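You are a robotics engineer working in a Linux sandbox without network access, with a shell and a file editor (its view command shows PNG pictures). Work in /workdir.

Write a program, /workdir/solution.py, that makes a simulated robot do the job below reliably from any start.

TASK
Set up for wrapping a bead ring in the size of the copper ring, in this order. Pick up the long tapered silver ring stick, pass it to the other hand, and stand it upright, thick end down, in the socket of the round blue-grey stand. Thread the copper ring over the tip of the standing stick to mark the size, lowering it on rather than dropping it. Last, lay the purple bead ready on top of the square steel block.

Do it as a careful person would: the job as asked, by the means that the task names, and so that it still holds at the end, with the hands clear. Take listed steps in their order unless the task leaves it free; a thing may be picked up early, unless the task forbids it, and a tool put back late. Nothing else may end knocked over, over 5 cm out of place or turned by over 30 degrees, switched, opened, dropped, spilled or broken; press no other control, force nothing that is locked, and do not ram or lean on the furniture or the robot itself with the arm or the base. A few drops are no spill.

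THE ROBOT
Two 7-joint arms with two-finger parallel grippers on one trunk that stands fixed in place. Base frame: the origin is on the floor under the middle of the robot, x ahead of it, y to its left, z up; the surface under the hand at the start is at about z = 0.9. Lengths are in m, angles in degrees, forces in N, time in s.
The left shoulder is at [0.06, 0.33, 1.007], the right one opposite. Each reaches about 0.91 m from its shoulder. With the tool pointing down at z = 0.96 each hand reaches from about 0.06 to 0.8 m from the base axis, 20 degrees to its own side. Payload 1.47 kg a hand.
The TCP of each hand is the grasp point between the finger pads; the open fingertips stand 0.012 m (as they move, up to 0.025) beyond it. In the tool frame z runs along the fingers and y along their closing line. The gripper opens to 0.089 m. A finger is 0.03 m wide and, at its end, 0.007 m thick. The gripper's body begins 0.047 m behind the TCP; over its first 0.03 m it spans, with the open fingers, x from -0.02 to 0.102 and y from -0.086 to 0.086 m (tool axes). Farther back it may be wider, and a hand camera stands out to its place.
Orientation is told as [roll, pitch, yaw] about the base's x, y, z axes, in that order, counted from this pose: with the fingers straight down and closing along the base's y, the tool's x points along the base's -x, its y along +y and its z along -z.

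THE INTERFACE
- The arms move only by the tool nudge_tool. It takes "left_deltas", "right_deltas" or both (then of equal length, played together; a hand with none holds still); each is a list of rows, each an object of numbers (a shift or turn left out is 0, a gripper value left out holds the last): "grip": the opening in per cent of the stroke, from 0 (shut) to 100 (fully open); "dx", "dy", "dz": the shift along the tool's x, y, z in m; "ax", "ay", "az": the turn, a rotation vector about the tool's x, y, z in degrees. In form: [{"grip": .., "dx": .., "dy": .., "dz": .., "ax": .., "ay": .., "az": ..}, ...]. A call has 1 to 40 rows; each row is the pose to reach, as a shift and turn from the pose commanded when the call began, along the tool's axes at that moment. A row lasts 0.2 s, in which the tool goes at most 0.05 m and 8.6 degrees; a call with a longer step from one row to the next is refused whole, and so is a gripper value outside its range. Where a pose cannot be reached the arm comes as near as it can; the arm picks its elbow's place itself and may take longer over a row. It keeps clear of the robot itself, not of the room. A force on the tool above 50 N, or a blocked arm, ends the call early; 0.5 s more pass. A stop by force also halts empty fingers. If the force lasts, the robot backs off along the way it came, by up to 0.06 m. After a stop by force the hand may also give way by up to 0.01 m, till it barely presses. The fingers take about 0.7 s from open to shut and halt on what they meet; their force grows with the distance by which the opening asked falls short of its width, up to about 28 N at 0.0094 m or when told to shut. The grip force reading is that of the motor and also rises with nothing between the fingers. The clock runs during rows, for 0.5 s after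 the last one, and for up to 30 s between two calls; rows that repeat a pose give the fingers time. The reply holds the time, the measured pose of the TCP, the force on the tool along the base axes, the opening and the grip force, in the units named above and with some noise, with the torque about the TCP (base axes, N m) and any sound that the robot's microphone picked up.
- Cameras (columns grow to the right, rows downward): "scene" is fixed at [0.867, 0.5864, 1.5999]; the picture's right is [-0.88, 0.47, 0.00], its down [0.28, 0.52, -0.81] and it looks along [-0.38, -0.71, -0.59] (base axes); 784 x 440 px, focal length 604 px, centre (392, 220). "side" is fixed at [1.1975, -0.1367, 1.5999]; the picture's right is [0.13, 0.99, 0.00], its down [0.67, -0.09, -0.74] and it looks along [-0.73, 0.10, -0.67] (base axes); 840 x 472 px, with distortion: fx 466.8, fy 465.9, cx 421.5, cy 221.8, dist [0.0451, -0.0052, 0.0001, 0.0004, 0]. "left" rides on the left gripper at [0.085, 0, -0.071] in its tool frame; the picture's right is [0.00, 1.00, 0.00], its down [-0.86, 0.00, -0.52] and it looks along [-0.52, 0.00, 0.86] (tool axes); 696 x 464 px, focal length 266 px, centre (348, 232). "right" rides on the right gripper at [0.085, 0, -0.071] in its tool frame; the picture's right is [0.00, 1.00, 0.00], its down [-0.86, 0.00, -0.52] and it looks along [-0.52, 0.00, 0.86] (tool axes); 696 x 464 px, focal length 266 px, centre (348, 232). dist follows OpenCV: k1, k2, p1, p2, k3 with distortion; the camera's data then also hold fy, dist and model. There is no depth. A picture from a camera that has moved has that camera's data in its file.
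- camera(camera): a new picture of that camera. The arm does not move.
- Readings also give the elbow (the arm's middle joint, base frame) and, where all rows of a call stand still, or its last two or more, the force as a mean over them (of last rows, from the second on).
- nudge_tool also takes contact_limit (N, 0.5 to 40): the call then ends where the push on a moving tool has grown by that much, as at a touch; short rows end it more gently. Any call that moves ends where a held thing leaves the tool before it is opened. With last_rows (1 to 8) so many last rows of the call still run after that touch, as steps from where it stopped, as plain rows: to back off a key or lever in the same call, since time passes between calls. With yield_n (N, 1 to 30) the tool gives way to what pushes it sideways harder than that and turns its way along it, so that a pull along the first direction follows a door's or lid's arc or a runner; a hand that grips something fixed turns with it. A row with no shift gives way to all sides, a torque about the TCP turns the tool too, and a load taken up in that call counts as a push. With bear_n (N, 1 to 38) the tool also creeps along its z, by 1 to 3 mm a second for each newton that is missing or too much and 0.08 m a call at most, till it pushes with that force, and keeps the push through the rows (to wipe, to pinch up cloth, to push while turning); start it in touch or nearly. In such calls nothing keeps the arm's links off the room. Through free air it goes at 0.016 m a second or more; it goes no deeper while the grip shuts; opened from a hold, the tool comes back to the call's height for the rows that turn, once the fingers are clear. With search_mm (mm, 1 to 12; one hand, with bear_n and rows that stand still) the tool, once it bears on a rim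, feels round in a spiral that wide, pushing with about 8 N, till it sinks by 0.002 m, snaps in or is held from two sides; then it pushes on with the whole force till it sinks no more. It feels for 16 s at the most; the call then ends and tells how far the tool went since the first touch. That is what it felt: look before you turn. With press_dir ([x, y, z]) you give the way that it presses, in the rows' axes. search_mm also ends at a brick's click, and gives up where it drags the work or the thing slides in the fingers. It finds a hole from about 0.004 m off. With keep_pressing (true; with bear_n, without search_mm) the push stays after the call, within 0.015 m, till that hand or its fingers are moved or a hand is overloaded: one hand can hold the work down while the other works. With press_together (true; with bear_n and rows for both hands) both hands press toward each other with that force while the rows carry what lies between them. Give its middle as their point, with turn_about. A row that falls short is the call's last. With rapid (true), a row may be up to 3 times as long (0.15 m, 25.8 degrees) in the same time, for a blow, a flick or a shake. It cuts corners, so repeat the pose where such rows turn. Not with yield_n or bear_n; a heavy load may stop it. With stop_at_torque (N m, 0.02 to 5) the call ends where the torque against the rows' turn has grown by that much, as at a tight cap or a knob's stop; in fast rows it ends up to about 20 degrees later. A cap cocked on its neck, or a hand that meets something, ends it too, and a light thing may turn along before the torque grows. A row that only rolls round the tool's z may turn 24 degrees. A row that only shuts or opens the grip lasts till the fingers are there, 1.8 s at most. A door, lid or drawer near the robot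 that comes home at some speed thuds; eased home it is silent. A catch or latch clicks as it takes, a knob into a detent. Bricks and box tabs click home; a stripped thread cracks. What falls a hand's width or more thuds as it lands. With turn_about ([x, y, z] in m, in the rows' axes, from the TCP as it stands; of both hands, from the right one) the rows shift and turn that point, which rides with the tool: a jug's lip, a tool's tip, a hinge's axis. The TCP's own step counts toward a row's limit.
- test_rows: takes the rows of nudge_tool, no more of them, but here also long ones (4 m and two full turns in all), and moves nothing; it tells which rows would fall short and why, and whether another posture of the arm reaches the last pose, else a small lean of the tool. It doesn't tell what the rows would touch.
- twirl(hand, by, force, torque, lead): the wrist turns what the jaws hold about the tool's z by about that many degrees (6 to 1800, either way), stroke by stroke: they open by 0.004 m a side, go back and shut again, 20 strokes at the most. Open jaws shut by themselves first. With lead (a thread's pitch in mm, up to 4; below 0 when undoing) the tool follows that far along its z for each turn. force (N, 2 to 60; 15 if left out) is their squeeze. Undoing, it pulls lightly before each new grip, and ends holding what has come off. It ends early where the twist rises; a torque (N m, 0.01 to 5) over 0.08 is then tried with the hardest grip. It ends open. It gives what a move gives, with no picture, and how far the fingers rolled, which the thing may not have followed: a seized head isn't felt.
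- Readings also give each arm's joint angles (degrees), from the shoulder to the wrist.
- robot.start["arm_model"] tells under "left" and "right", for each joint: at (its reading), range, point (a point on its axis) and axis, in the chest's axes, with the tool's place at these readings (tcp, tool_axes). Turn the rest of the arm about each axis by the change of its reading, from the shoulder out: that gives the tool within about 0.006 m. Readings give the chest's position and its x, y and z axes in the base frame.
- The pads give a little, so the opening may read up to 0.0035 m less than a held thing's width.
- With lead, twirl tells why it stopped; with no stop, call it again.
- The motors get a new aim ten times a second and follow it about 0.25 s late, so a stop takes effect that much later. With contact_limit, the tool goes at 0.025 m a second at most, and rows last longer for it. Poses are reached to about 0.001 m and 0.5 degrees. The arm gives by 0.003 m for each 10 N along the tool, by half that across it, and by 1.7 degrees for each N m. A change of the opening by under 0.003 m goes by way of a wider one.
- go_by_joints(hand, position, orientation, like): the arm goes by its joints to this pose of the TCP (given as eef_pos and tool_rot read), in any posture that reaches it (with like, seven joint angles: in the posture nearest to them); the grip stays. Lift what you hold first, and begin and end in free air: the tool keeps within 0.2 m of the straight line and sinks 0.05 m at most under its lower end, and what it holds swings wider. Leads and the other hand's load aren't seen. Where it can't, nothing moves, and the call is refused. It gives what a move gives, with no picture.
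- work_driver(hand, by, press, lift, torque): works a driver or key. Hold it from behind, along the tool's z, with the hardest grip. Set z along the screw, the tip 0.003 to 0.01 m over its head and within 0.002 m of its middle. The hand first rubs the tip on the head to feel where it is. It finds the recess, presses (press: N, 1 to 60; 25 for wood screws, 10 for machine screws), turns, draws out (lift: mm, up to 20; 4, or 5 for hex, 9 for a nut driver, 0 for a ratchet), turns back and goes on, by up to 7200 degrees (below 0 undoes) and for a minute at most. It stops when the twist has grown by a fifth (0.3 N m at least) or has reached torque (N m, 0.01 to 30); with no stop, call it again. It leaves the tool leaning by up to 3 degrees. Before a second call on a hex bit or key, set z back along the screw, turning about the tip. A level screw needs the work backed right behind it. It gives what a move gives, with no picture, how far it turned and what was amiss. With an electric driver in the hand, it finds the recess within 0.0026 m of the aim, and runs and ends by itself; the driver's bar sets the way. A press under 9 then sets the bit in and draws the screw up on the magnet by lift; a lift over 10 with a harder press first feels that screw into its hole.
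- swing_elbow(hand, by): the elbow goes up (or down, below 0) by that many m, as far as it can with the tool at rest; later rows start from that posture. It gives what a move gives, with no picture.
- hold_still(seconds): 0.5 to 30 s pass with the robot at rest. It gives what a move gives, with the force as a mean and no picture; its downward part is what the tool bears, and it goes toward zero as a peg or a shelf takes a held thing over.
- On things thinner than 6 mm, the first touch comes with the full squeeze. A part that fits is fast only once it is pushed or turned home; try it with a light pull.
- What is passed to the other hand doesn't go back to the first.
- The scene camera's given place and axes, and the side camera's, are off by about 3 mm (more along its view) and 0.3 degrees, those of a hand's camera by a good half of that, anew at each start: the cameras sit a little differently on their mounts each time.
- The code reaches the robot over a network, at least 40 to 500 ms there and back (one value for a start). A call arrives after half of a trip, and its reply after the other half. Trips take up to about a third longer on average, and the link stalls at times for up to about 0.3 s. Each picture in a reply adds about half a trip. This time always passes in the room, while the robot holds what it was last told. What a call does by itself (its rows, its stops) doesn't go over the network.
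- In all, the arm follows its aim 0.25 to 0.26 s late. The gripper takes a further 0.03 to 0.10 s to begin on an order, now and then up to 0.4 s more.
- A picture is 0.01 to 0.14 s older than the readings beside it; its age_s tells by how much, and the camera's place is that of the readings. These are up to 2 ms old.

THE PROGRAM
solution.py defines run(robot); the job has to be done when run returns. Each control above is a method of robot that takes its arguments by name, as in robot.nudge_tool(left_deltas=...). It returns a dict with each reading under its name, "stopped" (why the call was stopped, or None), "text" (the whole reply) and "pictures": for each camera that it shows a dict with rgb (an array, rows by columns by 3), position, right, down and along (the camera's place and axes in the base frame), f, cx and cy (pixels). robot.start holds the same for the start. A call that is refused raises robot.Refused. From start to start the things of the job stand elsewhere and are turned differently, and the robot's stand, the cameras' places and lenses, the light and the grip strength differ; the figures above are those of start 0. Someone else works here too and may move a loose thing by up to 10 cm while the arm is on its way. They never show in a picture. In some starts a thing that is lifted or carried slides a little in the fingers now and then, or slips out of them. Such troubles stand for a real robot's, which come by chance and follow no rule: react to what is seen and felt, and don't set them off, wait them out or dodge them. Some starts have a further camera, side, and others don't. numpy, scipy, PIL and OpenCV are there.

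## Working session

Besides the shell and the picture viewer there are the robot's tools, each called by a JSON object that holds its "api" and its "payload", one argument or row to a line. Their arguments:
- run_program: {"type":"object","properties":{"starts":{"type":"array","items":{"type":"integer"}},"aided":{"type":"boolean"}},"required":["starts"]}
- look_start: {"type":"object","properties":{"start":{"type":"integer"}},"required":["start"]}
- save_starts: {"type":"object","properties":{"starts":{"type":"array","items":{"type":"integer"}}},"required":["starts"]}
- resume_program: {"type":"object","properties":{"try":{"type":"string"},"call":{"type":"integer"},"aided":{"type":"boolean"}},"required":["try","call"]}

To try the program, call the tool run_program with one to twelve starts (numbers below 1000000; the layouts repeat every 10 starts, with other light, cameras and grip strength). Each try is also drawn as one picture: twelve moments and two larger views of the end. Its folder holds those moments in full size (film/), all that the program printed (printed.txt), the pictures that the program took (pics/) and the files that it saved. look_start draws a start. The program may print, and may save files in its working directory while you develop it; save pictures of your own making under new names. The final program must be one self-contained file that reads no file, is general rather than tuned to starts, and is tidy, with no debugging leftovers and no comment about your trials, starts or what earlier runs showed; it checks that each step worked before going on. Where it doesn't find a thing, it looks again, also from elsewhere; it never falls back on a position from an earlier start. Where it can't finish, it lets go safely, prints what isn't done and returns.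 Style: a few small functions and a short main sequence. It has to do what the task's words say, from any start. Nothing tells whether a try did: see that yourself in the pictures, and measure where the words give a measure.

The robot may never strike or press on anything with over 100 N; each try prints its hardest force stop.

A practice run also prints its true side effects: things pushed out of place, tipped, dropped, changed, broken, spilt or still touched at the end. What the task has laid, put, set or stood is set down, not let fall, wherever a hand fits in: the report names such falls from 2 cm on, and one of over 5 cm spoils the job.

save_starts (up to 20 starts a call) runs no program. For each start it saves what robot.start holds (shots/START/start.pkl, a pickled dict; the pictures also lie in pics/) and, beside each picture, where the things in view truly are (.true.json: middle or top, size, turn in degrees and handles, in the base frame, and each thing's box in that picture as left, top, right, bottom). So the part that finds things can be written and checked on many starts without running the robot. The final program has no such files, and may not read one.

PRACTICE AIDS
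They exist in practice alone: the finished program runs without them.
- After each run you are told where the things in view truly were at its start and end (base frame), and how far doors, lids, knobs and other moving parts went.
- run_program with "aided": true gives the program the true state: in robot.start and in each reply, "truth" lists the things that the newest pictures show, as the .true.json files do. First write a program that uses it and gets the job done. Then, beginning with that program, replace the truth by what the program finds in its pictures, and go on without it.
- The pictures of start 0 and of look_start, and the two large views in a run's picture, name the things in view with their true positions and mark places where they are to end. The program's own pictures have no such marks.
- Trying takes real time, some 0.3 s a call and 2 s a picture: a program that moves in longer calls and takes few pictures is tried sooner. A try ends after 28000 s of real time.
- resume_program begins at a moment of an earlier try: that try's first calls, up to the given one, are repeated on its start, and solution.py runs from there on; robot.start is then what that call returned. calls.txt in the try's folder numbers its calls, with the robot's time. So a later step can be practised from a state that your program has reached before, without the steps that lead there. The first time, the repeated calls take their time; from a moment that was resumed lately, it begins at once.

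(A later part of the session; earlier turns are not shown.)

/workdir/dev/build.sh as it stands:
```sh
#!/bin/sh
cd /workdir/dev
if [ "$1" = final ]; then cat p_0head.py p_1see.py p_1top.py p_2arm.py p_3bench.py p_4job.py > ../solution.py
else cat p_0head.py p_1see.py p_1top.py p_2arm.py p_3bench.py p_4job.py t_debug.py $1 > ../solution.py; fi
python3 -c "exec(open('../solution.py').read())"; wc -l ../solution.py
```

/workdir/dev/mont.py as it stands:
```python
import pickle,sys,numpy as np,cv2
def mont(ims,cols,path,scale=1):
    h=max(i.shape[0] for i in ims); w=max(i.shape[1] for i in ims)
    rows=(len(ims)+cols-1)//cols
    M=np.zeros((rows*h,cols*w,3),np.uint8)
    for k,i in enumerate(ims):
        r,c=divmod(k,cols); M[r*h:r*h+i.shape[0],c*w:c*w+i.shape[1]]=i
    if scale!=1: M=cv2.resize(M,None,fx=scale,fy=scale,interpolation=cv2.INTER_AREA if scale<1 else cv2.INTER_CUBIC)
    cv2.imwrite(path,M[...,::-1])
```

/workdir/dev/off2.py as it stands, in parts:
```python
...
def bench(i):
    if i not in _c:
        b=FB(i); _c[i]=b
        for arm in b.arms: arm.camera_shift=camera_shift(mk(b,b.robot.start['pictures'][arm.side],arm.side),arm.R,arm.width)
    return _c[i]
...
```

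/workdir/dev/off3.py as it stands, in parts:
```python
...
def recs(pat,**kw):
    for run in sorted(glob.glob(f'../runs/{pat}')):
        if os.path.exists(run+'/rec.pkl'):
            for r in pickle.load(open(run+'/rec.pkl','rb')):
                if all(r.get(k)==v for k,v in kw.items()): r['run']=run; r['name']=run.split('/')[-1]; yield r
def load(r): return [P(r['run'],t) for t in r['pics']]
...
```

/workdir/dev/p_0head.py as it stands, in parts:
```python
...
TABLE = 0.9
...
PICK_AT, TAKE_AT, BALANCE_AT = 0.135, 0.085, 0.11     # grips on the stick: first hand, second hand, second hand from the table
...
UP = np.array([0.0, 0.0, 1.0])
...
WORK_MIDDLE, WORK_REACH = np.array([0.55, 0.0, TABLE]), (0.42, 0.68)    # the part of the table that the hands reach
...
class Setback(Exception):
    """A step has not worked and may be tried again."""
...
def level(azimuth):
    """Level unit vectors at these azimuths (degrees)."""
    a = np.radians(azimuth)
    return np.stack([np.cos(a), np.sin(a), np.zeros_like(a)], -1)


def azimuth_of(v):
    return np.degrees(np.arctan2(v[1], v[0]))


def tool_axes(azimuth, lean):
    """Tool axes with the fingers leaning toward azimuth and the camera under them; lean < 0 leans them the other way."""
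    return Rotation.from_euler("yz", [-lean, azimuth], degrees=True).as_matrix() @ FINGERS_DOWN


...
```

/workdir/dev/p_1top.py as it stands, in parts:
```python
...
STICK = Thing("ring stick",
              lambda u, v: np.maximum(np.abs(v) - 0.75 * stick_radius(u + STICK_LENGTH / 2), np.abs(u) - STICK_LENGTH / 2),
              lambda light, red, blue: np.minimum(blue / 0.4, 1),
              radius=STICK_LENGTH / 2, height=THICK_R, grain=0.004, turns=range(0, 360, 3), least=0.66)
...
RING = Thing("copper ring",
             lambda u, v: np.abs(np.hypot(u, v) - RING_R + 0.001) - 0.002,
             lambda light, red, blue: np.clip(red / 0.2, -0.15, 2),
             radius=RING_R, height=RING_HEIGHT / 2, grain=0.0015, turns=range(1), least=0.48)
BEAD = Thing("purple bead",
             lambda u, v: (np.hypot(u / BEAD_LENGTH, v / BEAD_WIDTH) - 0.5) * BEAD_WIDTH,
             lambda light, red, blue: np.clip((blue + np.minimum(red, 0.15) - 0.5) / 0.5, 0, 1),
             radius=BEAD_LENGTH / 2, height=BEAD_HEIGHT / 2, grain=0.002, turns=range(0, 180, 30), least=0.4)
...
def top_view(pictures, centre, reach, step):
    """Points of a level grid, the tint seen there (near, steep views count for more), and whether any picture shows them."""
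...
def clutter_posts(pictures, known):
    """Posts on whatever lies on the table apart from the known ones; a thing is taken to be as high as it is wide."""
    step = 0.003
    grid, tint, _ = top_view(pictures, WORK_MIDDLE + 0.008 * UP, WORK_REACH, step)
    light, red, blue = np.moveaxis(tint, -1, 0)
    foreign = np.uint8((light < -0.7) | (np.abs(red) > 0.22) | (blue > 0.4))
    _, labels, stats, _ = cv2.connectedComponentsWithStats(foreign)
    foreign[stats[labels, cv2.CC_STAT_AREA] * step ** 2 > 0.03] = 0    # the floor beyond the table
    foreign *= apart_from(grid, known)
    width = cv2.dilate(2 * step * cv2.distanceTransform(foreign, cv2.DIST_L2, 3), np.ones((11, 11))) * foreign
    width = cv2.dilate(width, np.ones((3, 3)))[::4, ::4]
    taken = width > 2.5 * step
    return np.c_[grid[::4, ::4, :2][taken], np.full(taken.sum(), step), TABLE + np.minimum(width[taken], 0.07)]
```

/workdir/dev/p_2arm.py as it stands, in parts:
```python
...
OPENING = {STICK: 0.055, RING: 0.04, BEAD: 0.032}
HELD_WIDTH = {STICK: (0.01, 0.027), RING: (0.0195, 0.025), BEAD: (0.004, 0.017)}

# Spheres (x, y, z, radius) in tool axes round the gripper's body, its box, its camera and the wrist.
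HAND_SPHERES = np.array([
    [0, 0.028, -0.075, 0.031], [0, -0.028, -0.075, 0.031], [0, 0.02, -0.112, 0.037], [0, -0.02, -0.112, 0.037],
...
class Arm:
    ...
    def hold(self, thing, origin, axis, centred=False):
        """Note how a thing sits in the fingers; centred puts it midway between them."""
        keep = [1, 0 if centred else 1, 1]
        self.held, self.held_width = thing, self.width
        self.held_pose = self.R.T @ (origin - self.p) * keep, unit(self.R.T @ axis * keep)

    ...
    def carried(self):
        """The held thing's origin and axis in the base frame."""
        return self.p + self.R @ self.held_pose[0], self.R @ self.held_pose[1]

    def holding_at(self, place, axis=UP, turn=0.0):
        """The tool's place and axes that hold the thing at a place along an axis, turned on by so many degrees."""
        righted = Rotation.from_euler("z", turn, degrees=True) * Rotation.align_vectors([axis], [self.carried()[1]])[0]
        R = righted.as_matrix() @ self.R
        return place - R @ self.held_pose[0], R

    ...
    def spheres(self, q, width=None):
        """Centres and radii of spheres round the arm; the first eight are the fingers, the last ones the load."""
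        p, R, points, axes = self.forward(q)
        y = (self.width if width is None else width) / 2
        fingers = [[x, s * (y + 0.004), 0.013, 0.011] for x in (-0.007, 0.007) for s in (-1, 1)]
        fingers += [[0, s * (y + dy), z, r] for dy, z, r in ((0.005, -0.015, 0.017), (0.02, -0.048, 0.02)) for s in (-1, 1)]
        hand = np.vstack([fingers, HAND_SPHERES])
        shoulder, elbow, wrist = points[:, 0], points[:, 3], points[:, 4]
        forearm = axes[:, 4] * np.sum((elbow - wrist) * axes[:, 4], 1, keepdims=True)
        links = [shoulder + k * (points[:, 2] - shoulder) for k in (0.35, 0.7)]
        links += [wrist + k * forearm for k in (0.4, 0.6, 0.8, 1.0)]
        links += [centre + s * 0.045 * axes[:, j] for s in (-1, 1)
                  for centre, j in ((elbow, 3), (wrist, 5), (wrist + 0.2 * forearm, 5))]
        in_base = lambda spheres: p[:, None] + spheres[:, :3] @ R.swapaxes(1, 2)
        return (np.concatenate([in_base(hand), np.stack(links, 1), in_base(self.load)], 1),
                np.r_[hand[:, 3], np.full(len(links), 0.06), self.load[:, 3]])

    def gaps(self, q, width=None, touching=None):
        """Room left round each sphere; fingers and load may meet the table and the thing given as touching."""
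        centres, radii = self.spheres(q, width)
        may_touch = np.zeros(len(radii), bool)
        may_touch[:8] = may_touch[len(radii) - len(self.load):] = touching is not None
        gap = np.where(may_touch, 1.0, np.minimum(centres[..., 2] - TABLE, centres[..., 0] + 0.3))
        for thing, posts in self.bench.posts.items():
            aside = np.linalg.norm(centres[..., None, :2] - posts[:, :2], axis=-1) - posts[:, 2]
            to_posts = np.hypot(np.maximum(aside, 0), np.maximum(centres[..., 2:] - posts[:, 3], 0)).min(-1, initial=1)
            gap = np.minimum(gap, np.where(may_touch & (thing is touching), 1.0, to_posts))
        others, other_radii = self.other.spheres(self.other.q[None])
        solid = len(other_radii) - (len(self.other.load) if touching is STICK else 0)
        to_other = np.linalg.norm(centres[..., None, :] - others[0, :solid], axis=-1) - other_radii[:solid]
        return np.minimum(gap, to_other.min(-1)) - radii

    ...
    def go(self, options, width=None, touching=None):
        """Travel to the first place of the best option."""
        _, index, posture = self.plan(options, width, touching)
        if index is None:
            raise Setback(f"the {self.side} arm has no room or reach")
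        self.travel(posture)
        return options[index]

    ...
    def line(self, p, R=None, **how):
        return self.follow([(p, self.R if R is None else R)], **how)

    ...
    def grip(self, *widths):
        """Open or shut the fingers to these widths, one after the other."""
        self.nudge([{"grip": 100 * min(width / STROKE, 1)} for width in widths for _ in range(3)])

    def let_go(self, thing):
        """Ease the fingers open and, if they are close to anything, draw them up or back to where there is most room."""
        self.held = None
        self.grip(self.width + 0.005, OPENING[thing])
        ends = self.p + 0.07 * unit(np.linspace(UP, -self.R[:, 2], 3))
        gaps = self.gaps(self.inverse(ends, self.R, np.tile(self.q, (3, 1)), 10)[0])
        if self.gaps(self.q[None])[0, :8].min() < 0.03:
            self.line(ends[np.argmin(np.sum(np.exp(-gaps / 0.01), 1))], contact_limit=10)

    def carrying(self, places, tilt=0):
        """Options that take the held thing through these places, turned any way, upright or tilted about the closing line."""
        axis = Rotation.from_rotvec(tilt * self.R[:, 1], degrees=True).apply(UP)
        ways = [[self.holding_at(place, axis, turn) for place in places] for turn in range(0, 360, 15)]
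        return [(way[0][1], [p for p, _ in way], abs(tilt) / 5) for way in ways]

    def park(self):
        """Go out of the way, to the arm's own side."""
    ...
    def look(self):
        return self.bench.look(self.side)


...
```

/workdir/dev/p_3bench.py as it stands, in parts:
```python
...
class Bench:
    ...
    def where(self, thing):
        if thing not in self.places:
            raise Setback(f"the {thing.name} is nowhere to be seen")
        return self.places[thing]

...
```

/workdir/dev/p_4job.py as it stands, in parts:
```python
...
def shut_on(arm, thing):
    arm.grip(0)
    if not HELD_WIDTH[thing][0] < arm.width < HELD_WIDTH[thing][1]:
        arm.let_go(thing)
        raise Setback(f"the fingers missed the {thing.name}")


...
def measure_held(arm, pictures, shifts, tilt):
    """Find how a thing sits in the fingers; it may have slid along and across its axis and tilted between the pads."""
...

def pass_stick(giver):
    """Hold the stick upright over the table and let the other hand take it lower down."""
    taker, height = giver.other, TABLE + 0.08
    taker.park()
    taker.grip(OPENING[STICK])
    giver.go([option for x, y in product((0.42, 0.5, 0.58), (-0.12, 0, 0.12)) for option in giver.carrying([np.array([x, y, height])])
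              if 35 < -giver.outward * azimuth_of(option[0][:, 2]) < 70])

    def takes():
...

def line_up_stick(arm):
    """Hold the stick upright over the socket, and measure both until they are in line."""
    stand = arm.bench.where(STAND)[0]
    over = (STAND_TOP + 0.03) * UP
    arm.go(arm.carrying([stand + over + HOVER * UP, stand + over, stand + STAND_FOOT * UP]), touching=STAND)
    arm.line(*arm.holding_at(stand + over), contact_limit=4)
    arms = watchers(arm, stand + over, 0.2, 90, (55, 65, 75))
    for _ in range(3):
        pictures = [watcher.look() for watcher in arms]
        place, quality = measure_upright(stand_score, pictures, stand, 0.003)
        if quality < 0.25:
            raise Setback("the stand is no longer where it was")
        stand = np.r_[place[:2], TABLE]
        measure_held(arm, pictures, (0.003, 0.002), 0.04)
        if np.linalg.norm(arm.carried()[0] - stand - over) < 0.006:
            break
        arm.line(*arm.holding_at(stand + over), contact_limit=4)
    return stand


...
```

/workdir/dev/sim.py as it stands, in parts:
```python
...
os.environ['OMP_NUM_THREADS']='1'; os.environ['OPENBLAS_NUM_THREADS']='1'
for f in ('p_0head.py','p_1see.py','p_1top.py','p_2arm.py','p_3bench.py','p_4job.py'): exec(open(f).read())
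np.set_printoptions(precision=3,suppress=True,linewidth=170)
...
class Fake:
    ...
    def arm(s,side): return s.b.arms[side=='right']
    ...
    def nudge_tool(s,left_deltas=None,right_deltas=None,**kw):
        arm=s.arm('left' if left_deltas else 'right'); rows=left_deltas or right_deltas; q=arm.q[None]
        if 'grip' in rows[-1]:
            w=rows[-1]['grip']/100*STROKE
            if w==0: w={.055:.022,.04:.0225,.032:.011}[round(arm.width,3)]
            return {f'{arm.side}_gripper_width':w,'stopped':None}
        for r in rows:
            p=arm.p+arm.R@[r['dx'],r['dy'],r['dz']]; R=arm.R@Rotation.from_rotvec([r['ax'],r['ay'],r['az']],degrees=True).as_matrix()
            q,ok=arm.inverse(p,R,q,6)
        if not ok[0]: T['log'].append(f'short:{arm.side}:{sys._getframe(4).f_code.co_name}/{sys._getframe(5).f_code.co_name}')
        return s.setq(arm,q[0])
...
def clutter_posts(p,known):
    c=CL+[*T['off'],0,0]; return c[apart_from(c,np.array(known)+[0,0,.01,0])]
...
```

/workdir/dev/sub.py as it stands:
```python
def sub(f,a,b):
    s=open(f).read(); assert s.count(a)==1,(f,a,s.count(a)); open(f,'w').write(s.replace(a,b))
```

{"api": "run_program", "payload": {
  "starts": [69,61,70,73,75,77],
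  "aided": true
}}

```text
start 69: the program ran to its end; ended at 613 s after 285 calls; force stops 0; side effects: copper ring on the floor; copper ring was dropped, not set down; picture: runs/024_start69/film.png
truly, at the start (base frame, m): ring stick middle [0.787, -0.236, 0.91], turned 90.0 degrees; ring stick stand socket top [0.4, -0.07, 0.912], turned -90.0 degrees; copper ring middle [0.41, 0.218, 0.903], turned -128.0 degrees; amethyst bead middle [0.442, -0.434, 0.903], turned -145.0 degrees; steel bench block top [0.504, -0.067, 0.919], turned -2.0 degrees; ring stick stand middle [0.4, -0.07, 0.93], turned -90.0 degrees; steel bench block middle [0.504, -0.067, 0.909], turned 6.0 degrees; jade bead middle [0.47, -0.32, 0.903], turned -90.0 degrees
truly, at the end (base frame, m): ring stick middle [0.787, -0.236, 0.91], turned 90.0 degrees; ring stick stand socket top [0.4, -0.07, 0.912], turned -90.0 degrees; amethyst bead middle [0.44, -0.437, 0.903], turned -143.0 degrees; steel bench block top [0.504, -0.067, 0.919], turned -2.0 degrees; jade bead middle [0.47, -0.32, 0.903], turned -90.0 degrees; ring stick stand middle [0.4, -0.07, 0.93], turned -90.0 degrees; steel bench block middle [0.504, -0.067, 0.909], turned 6.0 degrees; brass wire middle [0.874, -0.381, 0.901]
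truly, parts that move: green ring box lid turns from 0 (shut) to 95 (open) degrees: -0 at the start, -0 to -0 on the way, -0 at the end; wire nippers handle turns from 20 (shut) to 0 (open) degrees: 20 at the start, 20 to 20 on the way, 20 at the end; chain-nose pliers handle turns from 34 (shut) to 0 (open) degrees: 34 at the start, 34 to 34 on the way, 34 at the end
['bead 7: kept 106s 11.3', 'ring 18: lostT 69s 22.5 21.9 21.4 18.2', 'ring 0: lostT 60s 22.9 22.4 21.8 0.0', 'bead 0: kept 102s 11.4 10.9 11.2']

start 61: the program ran to its end; ended at 547 s after 247 calls; force stops 0; side effects: none; picture: runs/024_start61/film.png
truly, at the start (base frame, m): ring stick middle [0.787, -0.236, 0.91], turned 90.0 degrees; ring stick stand socket top [0.4, -0.07, 0.912], turned -90.0 degrees; copper ring middle [0.454, 0.058, 0.903], turned 124.0 degrees; amethyst bead middle [0.417, -0.375, 0.903], turned -11.0 degrees; steel bench block top [0.711, -0.11, 0.919], turned -77.0 degrees; jade bead middle [0.47, -0.32, 0.903], turned -90.0 degrees; ring stick stand middle [0.4, -0.07, 0.93], turned -90.0 degrees
truly, at the end (base frame, m): ring stick middle [0.787, -0.236, 0.91], turned 90.0 degrees; ring stick stand socket top [0.4, -0.07, 0.912], turned -90.0 degrees; copper ring middle [0.487, 0.029, 0.903], turned 105.0 degrees; amethyst bead middle [0.423, -0.376, 0.903], turned -96.0 degrees; steel bench block top [0.711, -0.11, 0.919], turned -77.0 degrees; jade bead middle [0.47, -0.32, 0.903], turned -90.0 degrees; ring stick stand middle [0.4, -0.07, 0.93], turned -90.0 degrees; steel bench block middle [0.711, -0.11, 0.909], turned -69.0 degrees
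truly, parts that move: green ring box lid turns from 0 (shut) to 95 (open) degrees: -0 at the start, -0 to -0 on the way, -0 at the end; wire nippers handle turns from 20 (shut) to 0 (open) degrees: 20 at the start, 20 to 20 on the way, 20 at the end
['bead 7: kept 100s 11.6', 'ring 18: lostT 34s 21.9 17.9', 'ring 0: kept 100s 22.3 21.9', 'bead 0: kept 102s 11.4 11.3 11.0 11.2 10.4 6.2']

start 70: the program ran to its end; ended at 619 s after 304 calls; force stops 0; side effects: none; picture: runs/024_start70/film.png
truly, at the start (base frame, m): ring stick middle [0.737, -0.086, 0.91], turned 90.0 degrees; ring stick stand socket top [0.35, 0.08, 0.912], turned -90.0 degrees; copper ring middle [0.362, 0.162, 0.903], turned -112.0 degrees; amethyst bead middle [0.206, -0.213, 0.903], turned -151.0 degrees; steel bench block top [0.586, -0.002, 0.919], turned 5.0 degrees; ring stick stand middle [0.35, 0.08, 0.93], turned -90.0 degrees; jade bead middle [0.42, -0.17, 0.903], turned -90.0 degrees; steel bench block middle [0.586, -0.002, 0.909], turned 13.0 degrees
truly, at the end (base frame, m): ring stick middle [0.737, -0.086, 0.91], turned 90.0 degrees; ring stick stand socket top [0.35, 0.08, 0.912], turned -90.0 degrees; copper ring middle [0.361, 0.161, 0.903], turned -112.0 degrees; amethyst bead middle [0.206, -0.213, 0.903], turned 93.0 degrees; steel bench block top [0.586, -0.002, 0.919], turned 5.0 degrees; jade bead middle [0.42, -0.17, 0.903], turned -90.0 degrees; ring stick stand middle [0.35, 0.08, 0.93], turned -90.0 degrees; steel bench block middle [0.586, -0.002, 0.909], turned 13.0 degrees
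truly, parts that move: green ring box lid turns from 0 (shut) to 95 (open) degrees: -0 at the start, -0 to -0 on the way, -0 at the end; wire nippers handle turns from 20 (shut) to 0 (open) degrees: 20 at the start, 20 to 20 on the way, 20 at the end; chain-nose pliers handle turns from 34 (shut) to 0 (open) degrees: 34 at the start, 34 to 34 on the way, 34 at the end
['bead 7: kept 101s 11.3', 'ring 18: kept 101s 23.1', 'ring 0: kept 113s 22.3 22.1', 'bead 0: kept 102s 11.2 11.4']

start 73: the program ran to its end; ended at 628 s after 260 calls; force stops 0; side effects: none; picture: runs/024_start73/film.png
truly, at the start (base frame, m): ring stick middle [0.787, 0.264, 0.91], turned 90.0 degrees; ring stick stand socket top [0.4, 0.43, 0.912], turned -90.0 degrees; copper ring middle [0.477, 0.375, 0.903], turned 62.0 degrees; amethyst bead middle [0.439, 0.223, 0.903], turned 49.0 degrees; steel bench block top [0.612, 0.072, 0.919], turned -132.0 degrees; jade bead middle [0.47, 0.18, 0.903], turned -90.0 degrees; steel bench block middle [0.612, 0.072, 0.909], turned -124.0 degrees; ring stick stand middle [0.4, 0.43, 0.93], turned -90.0 degrees
truly, at the end (base frame, m): ring stick middle [0.787, 0.264, 0.91], turned 90.0 degrees; ring stick stand socket top [0.4, 0.43, 0.912], turned -90.0 degrees; copper ring middle [0.479, 0.374, 0.903], turned -70.0 degrees; amethyst bead middle [0.438, 0.222, 0.903], turned 99.0 degrees; steel bench block top [0.612, 0.072, 0.919], turned -132.0 degrees; jade bead middle [0.47, 0.18, 0.903], turned -90.0 degrees; ring stick stand middle [0.4, 0.43, 0.93], turned -90.0 degrees; steel bench block middle [0.612, 0.072, 0.909], turned -124.0 degrees; stone bead middle [0.807, 0.428, 0.903], turned -94.0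 degrees
truly, parts that move: chain-nose pliers handle turns from 34 (shut) to 0 (open) degrees: 34 at the start, 34 to 34 on the way, 34 at the end; wire nippers handle turns from 20 (shut) to 0 (open) degrees: 20 at the start, 20 to 20 on the way, 20 at the end
['bead 7: kept 104s 11.3', 'ring 18: kept 106s 22.5', 'ring 0: kept 101s 21.9', 'bead 0: kept 101s 11.7']

start 75: the program ran to its end; ended at 564 s after 269 calls; force stops 0; side effects: amethyst bead was dropped, not set down; picture: runs/024_start75/film.png
truly, at the start (base frame, m): ring stick middle [0.737, -0.086, 0.91], turned 90.0 degrees; ring stick stand socket top [0.35, 0.08, 0.912], turned -90.0 degrees; copper ring middle [0.305, 0.24, 0.903], turned -123.0 degrees; amethyst bead middle [0.202, -0.151, 0.903], turned -113.0 degrees; steel bench block top [0.619, 0.124, 0.919], turned 119.0 degrees; jade bead middle [0.42, -0.17, 0.903], turned -90.0 degrees; ring stick stand middle [0.35, 0.08, 0.93], turned -90.0 degrees; steel bench block middle [0.619, 0.124, 0.909], turned 127.0 degrees
truly, at the end (base frame, m): ring stick middle [0.737, -0.086, 0.91], turned 90.0 degrees; ring stick stand socket top [0.35, 0.08, 0.912], turned -90.0 degrees; copper ring middle [0.304, 0.241, 0.903], turned -6.0 degrees; amethyst bead middle [0.206, -0.163, 0.903], turned 32.0 degrees; steel bench block top [0.619, 0.124, 0.919], turned 119.0 degrees; jade bead middle [0.42, -0.17, 0.903], turned -90.0 degrees; ring stick stand middle [0.35, 0.08, 0.93], turned -90.0 degrees
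truly, parts that move: green ring box lid turns from 0 (shut) to 95 (open) degrees: -0 at the start, -0 to -0 on the way, -0 at the end; wire nippers handle turns from 20 (shut) to 0 (open) degrees: 20 at the start, 20 to 20 on the way, 20 at the end; chain-nose pliers handle turns from 34 (shut) to 0 (open) degrees: 34 at the start, 34 to 34 on the way, 34 at the end
['bead 7: kept 102s 11.6', 'ring 18: kept 105s 22.8', 'ring 0: kept 100s 22.9', 'bead 0: lostT 41s 11.1 0.0']

start 77: the program ran to its end; ended at 608 s after 265 calls; force stops 0; side effects: none; picture: runs/024_start77/film.png
truly, at the start (base frame, m): ring stick middle [0.787, -0.236, 0.91], turned 90.0 degrees; ring stick stand socket top [0.4, -0.07, 0.912], turned -90.0 degrees; copper ring middle [0.259, -0.099, 0.903], turned 152.0 degrees; amethyst bead middle [0.369, -0.165, 0.903], turned 146.0 degrees; steel bench block top [0.581, -0.174, 0.919], turned -163.0 degrees; jade bead middle [0.47, -0.32, 0.903], turned -90.0 degrees; ring stick stand middle [0.4, -0.07, 0.93], turned -90.0 degrees; steel bench block middle [0.581, -0.174, 0.909], turned -155.0 degrees
truly, at the end (base frame, m): ring stick middle [0.787, -0.236, 0.91], turned 90.0 degrees; ring stick stand socket top [0.4, -0.07, 0.912], turned -90.0 degrees; copper ring middle [0.259, -0.098, 0.903], turned 105.0 degrees; amethyst bead middle [0.37, -0.165, 0.903], turned 82.0 degrees; steel bench block top [0.581, -0.174, 0.919], turned -163.0 degrees; ring stick stand middle [0.4, -0.07, 0.93], turned -90.0 degrees; jade bead middle [0.47, -0.32, 0.903], turned -90.0 degrees; steel bench block middle [0.581, -0.174, 0.909], turned -155.0 degrees
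truly, parts that move: green ring box lid turns from 0 (shut) to 95 (open) degrees: -0 at the start, -0 to -0 on the way, -0 at the end; wire nippers handle turns from 20 (shut) to 0 (open) degrees: 20 at the start, 20 to 20 on the way, 20 at the end
['bead 7: kept 101s 11.6', 'ring 18: kept 100s 22.7 22.6', 'ring 0: kept 101s 22.1', 'bead 0: kept 107s 11.3']
```

```bash
cd /workdir/dev; cat > w1.py <<'P'
exec(open('off3.py').read())
from PIL import Image
ims=[]
known=[(.35,.08,.045,0),(.305,.24,.012,0),(.2015,-.151,.0075,0),(.619,.124,.044,0)]
R=[r for r in recs('023_*65',kind='match') if len(r['pics'])>1]
R=list({r['n']:r for r in R}.values())[:3]
for r in R:
    pics=load(r); c=clutter_posts(pics,known)
    grid,tint,seen=top_view(pics,WORK_MIDDLE+.008*UP,WORK_REACH,.003)
    l,rd,b=np.moveaxis(tint,-1,0); im=np.uint8(np.clip(np.dstack([np.exp(l+rd),np.exp(l),np.exp(l+b)])*130,0,255))
    for x,y,_,top in c:
        i,j=int((x-grid[0,0,0])/.003),int((y-grid[0,0,1])/.003); im[max(i-1,0):i+1,max(j-1,0):j+1]=(255,0,0) if top>.93 else (255,255,0)
    ims.append(im[::-1,::-1]); print(r['n'],len(c))
Image.fromarray(np.hstack(ims)).save('a.png')
P
python3 w1.py
```

```text
16 303
52 551
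160 557
```

View /workdir/dev/a.png

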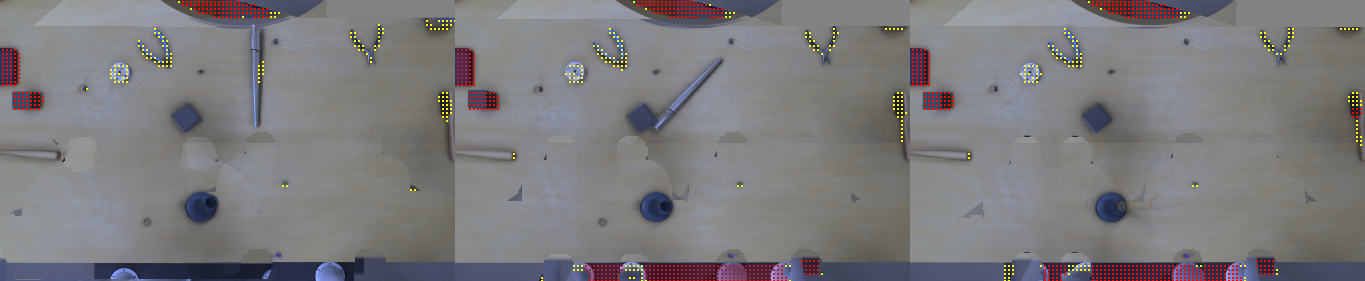

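```bash
cd /workdir/dev; python3 - <<'P'
from sub import sub
sub('p_1top.py',"""    _, labels, stats, _ = cv2.connectedComponentsWithStats(foreign)
    foreign[stats[labels, cv2.CC_STAT_AREA] * step ** 2 > 0.03] = 0    # the floor beyond the table
""","""    labels = cv2.connectedComponents(cv2.dilate(foreign, np.ones((3, 3))))[1]
    foreign[np.isin(labels, labels[[0, -1]])] = 0    # the floor, before and behind the table
""")
sub('p_2arm.py',"""HELD_WIDTH = {STICK: (0.01, 0.027), RING: (0.0195, 0.025), BEAD: (0.004, 0.017)}
""","""SHUT_TO = {STICK: 0.0, RING: 0.0, BEAD: 0.007}    # a hard squeeze could tip the rounded bead
HELD_WIDTH = {STICK: (0.01, 0.027), RING: (0.0195, 0.025), BEAD: (0.0085, 0.017)}
""")
sub('p_4job.py',"    arm.grip(0)\n","    arm.grip(SHUT_TO[thing])\n")
s=open('p_4job.py').read()
a=s.index("def pass_stick"); b=s.index("def line_up_stick")
s=s[:a]+'''def takings(giver, foot):
    """Options for the other hand to take the upright stick, coming in level and below the giver's fingers."""
    options = []
    for apart, lean in product((80, 90, 100, 115, 130), (50, 55, 60)):
        azimuth = azimuth_of(giver.R[:, 2]) + giver.outward * apart
        R = tool_axes(azimuth, lean)
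        p = foot + TAKE_AT * UP - 0.005 * R[:, 2]
        options.append((R, [p - 0.08 * level(azimuth), p], abs(apart - 90) / 20))
    return options


def pass_stick(giver):
    """Hold the stick upright over the table and let the other hand take it lower down."""
    taker, height = giver.other, TABLE + 0.08
    taker.park()
    taker.grip(OPENING[STICK])
    giver.go([option for x, y in product((0.42, 0.5, 0.58), (-0.12, 0, 0.12)) for option in giver.carrying([np.array([x, y, height])])
              if 35 < -giver.outward * azimuth_of(option[0][:, 2]) < 70])
    foot = np.r_[giver.carried()[0][:2], height]
    before, at = taker.go(takings(giver, foot), touching=STICK)[1]
    for _ in range(3):
        measure_held(giver, [taker.look(), giver.look()], (0.008, 0.003), 0.06)
        amiss = np.linalg.norm(giver.carried()[0] - foot)
        giver.line(*giver.holding_at(foot))
        if amiss < 0.008:
            break
    if taker.line(at, contact_limit=4):
        taker.line(before)
        raise Setback("the second hand bumped into the stick")
    shut_on(taker, STICK)
    taker.hold(STICK, *giver.carried(), centred=True)
    giver.bench.receiver = taker
    giver.let_go(STICK)


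'''+s[b:]
open('p_4job.py','w').write(s)
sub('sim.py',"if w==0: w=","if w<.008: w=")
P
cat > w1.py <<'P'
exec(open('off3.py').read())
from PIL import Image
ims=[]
R=[r for pat in ('023_*65','023_*69','023_*63','022_*311') for r in recs(pat,kind='match') if len(r['pics'])>1]
R=list({(r['name'],r['n']):r for r in R}.values())
R=R[:3]+R[6:8]+R[-4:]
for r in R:
    pics=load(r); c=clutter_posts(pics,[(0,0,0,0)])
    grid,tint,seen=top_view(pics,WORK_MIDDLE+.008*UP,WORK_REACH,.003)
    l,rd,b=np.moveaxis(tint,-1,0); im=np.uint8(np.clip(np.dstack([np.exp(l+rd),np.exp(l),np.exp(l+b)])*130,0,255))
    for x,y,_,top in c:
        i,j=int((x-grid[0,0,0])/.003),int((y-grid[0,0,1])/.003); im[max(i-1,0):i+1,max(j-1,0):j+1]=(255,0,0) if top>.93 else (255,255,0)
    ims.append(im[::-1,::-1]); print(r['name'],r['n'],len(c))
Image.fromarray(np.vstack([np.hstack(ims[k:k+3]) for k in (0,3,6)])).save('a.png')
P
python3 w1.py
```

```text
023_start65 16 291
023_start65 52 299
023_start65 160 309
023_start69 16 352
023_start69 48 355
023_start69 358 383
023_start69 373 342
023_start63 17 415
022_start311 17 334
```

View /workdir/dev/a.png

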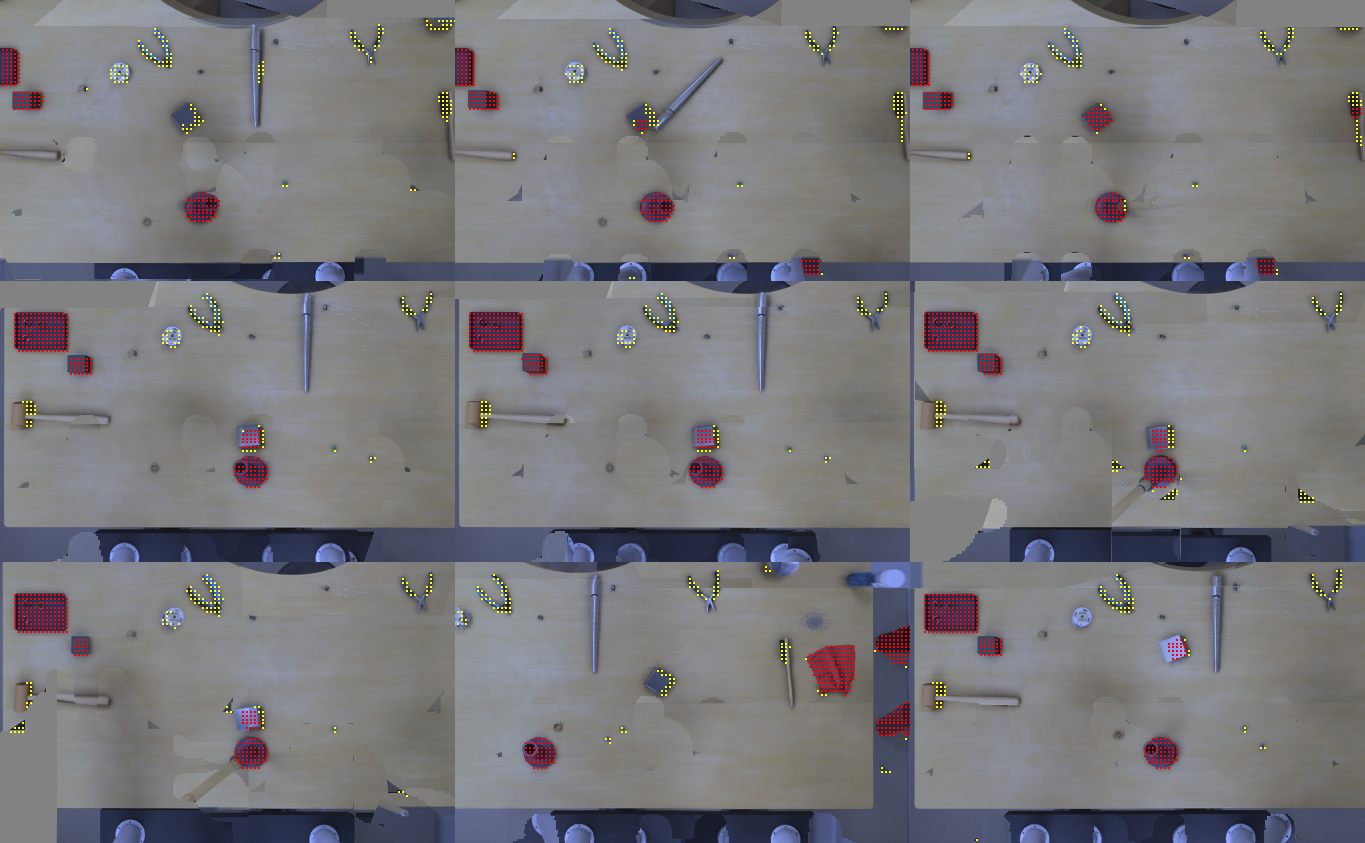

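```bash
cd /workdir/dev; cat > w1.py <<'P'
exec(open('off3.py').read())
from PIL import Image
ims=[]
for pat,n in (('023_*69',358),('023_*65',16)):
  r=[r for r in recs(pat,kind='match') if r['n']==n][0]
  pics=load(r); tags=r['pics']; seen=set()
  for p,t in zip(pics,tags):
    c=t.split('_')[1]
    if c in ('left.pkl','right.pkl') and c not in seen and len(ims)<3:
        seen.add(c); im=p.raw.copy(); im[...,1]=np.where(p.free>0,im[...,1],np.minimum(255,im[...,1].astype(int)+70)); ims.append(im[200:])
Image.fromarray(np.vstack(ims)).save('a.png')
P
python3 w1.py
```

```text
(no output)
```

View /workdir/dev/a.png

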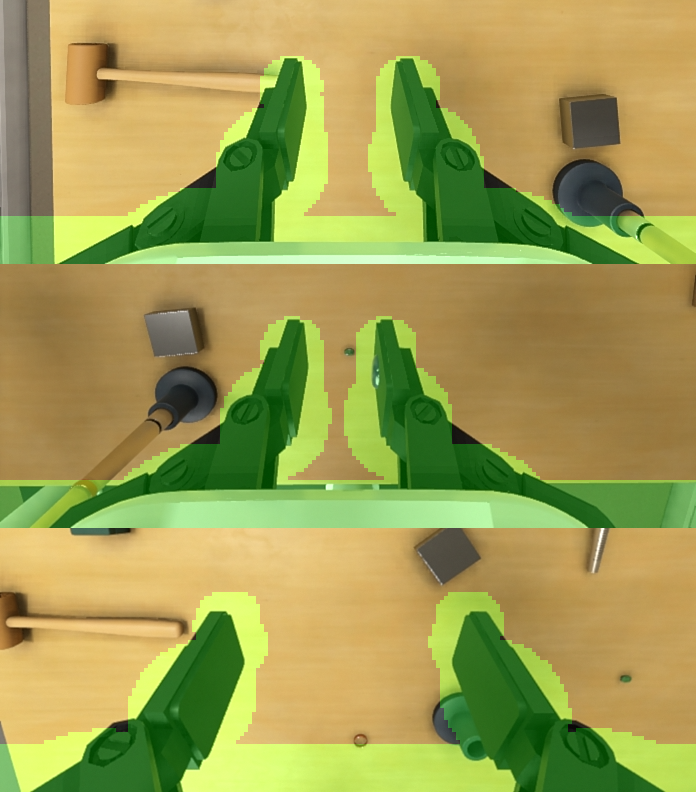

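```bash
cd /workdir/dev; python3 - <<'P'
from sub import sub
sub('p_2arm.py',"""        fingers += [[0, s * (y + dy), z, r] for dy, z, r in ((0.005, -0.015, 0.017), (0.02, -0.048, 0.02)) for s in (-1, 1)]
""","""        fingers += [[0, s * (y + out), z, r] for out, z, r in FINGER_SPHERES for s in (-1, 1)]
""")
sub('p_2arm.py',"""# Spheres (x, y, z, radius) in tool axes round the gripper's body, its box, its camera and the wrist.
""","""# Spheres in tool axes: round a finger's links (out from its pad, z, radius); round the body, camera and wrist (x, y, z, radius).
FINGER_SPHERES = ((0.005, -0.015, 0.017), (0.016, -0.03, 0.017), (0.02, -0.048, 0.02))
""")
sub('p_2arm.py',"the first eight are the fingers,","the first ten are the fingers,")
sub('p_2arm.py',"may_touch[:8]","may_touch[:10]")
sub('p_2arm.py',"[0, :8].min()","[0, :10].min()")
P
./build.sh; grep -n ":8\]" p_*.py
```

```text
1135 ../solution.py
```

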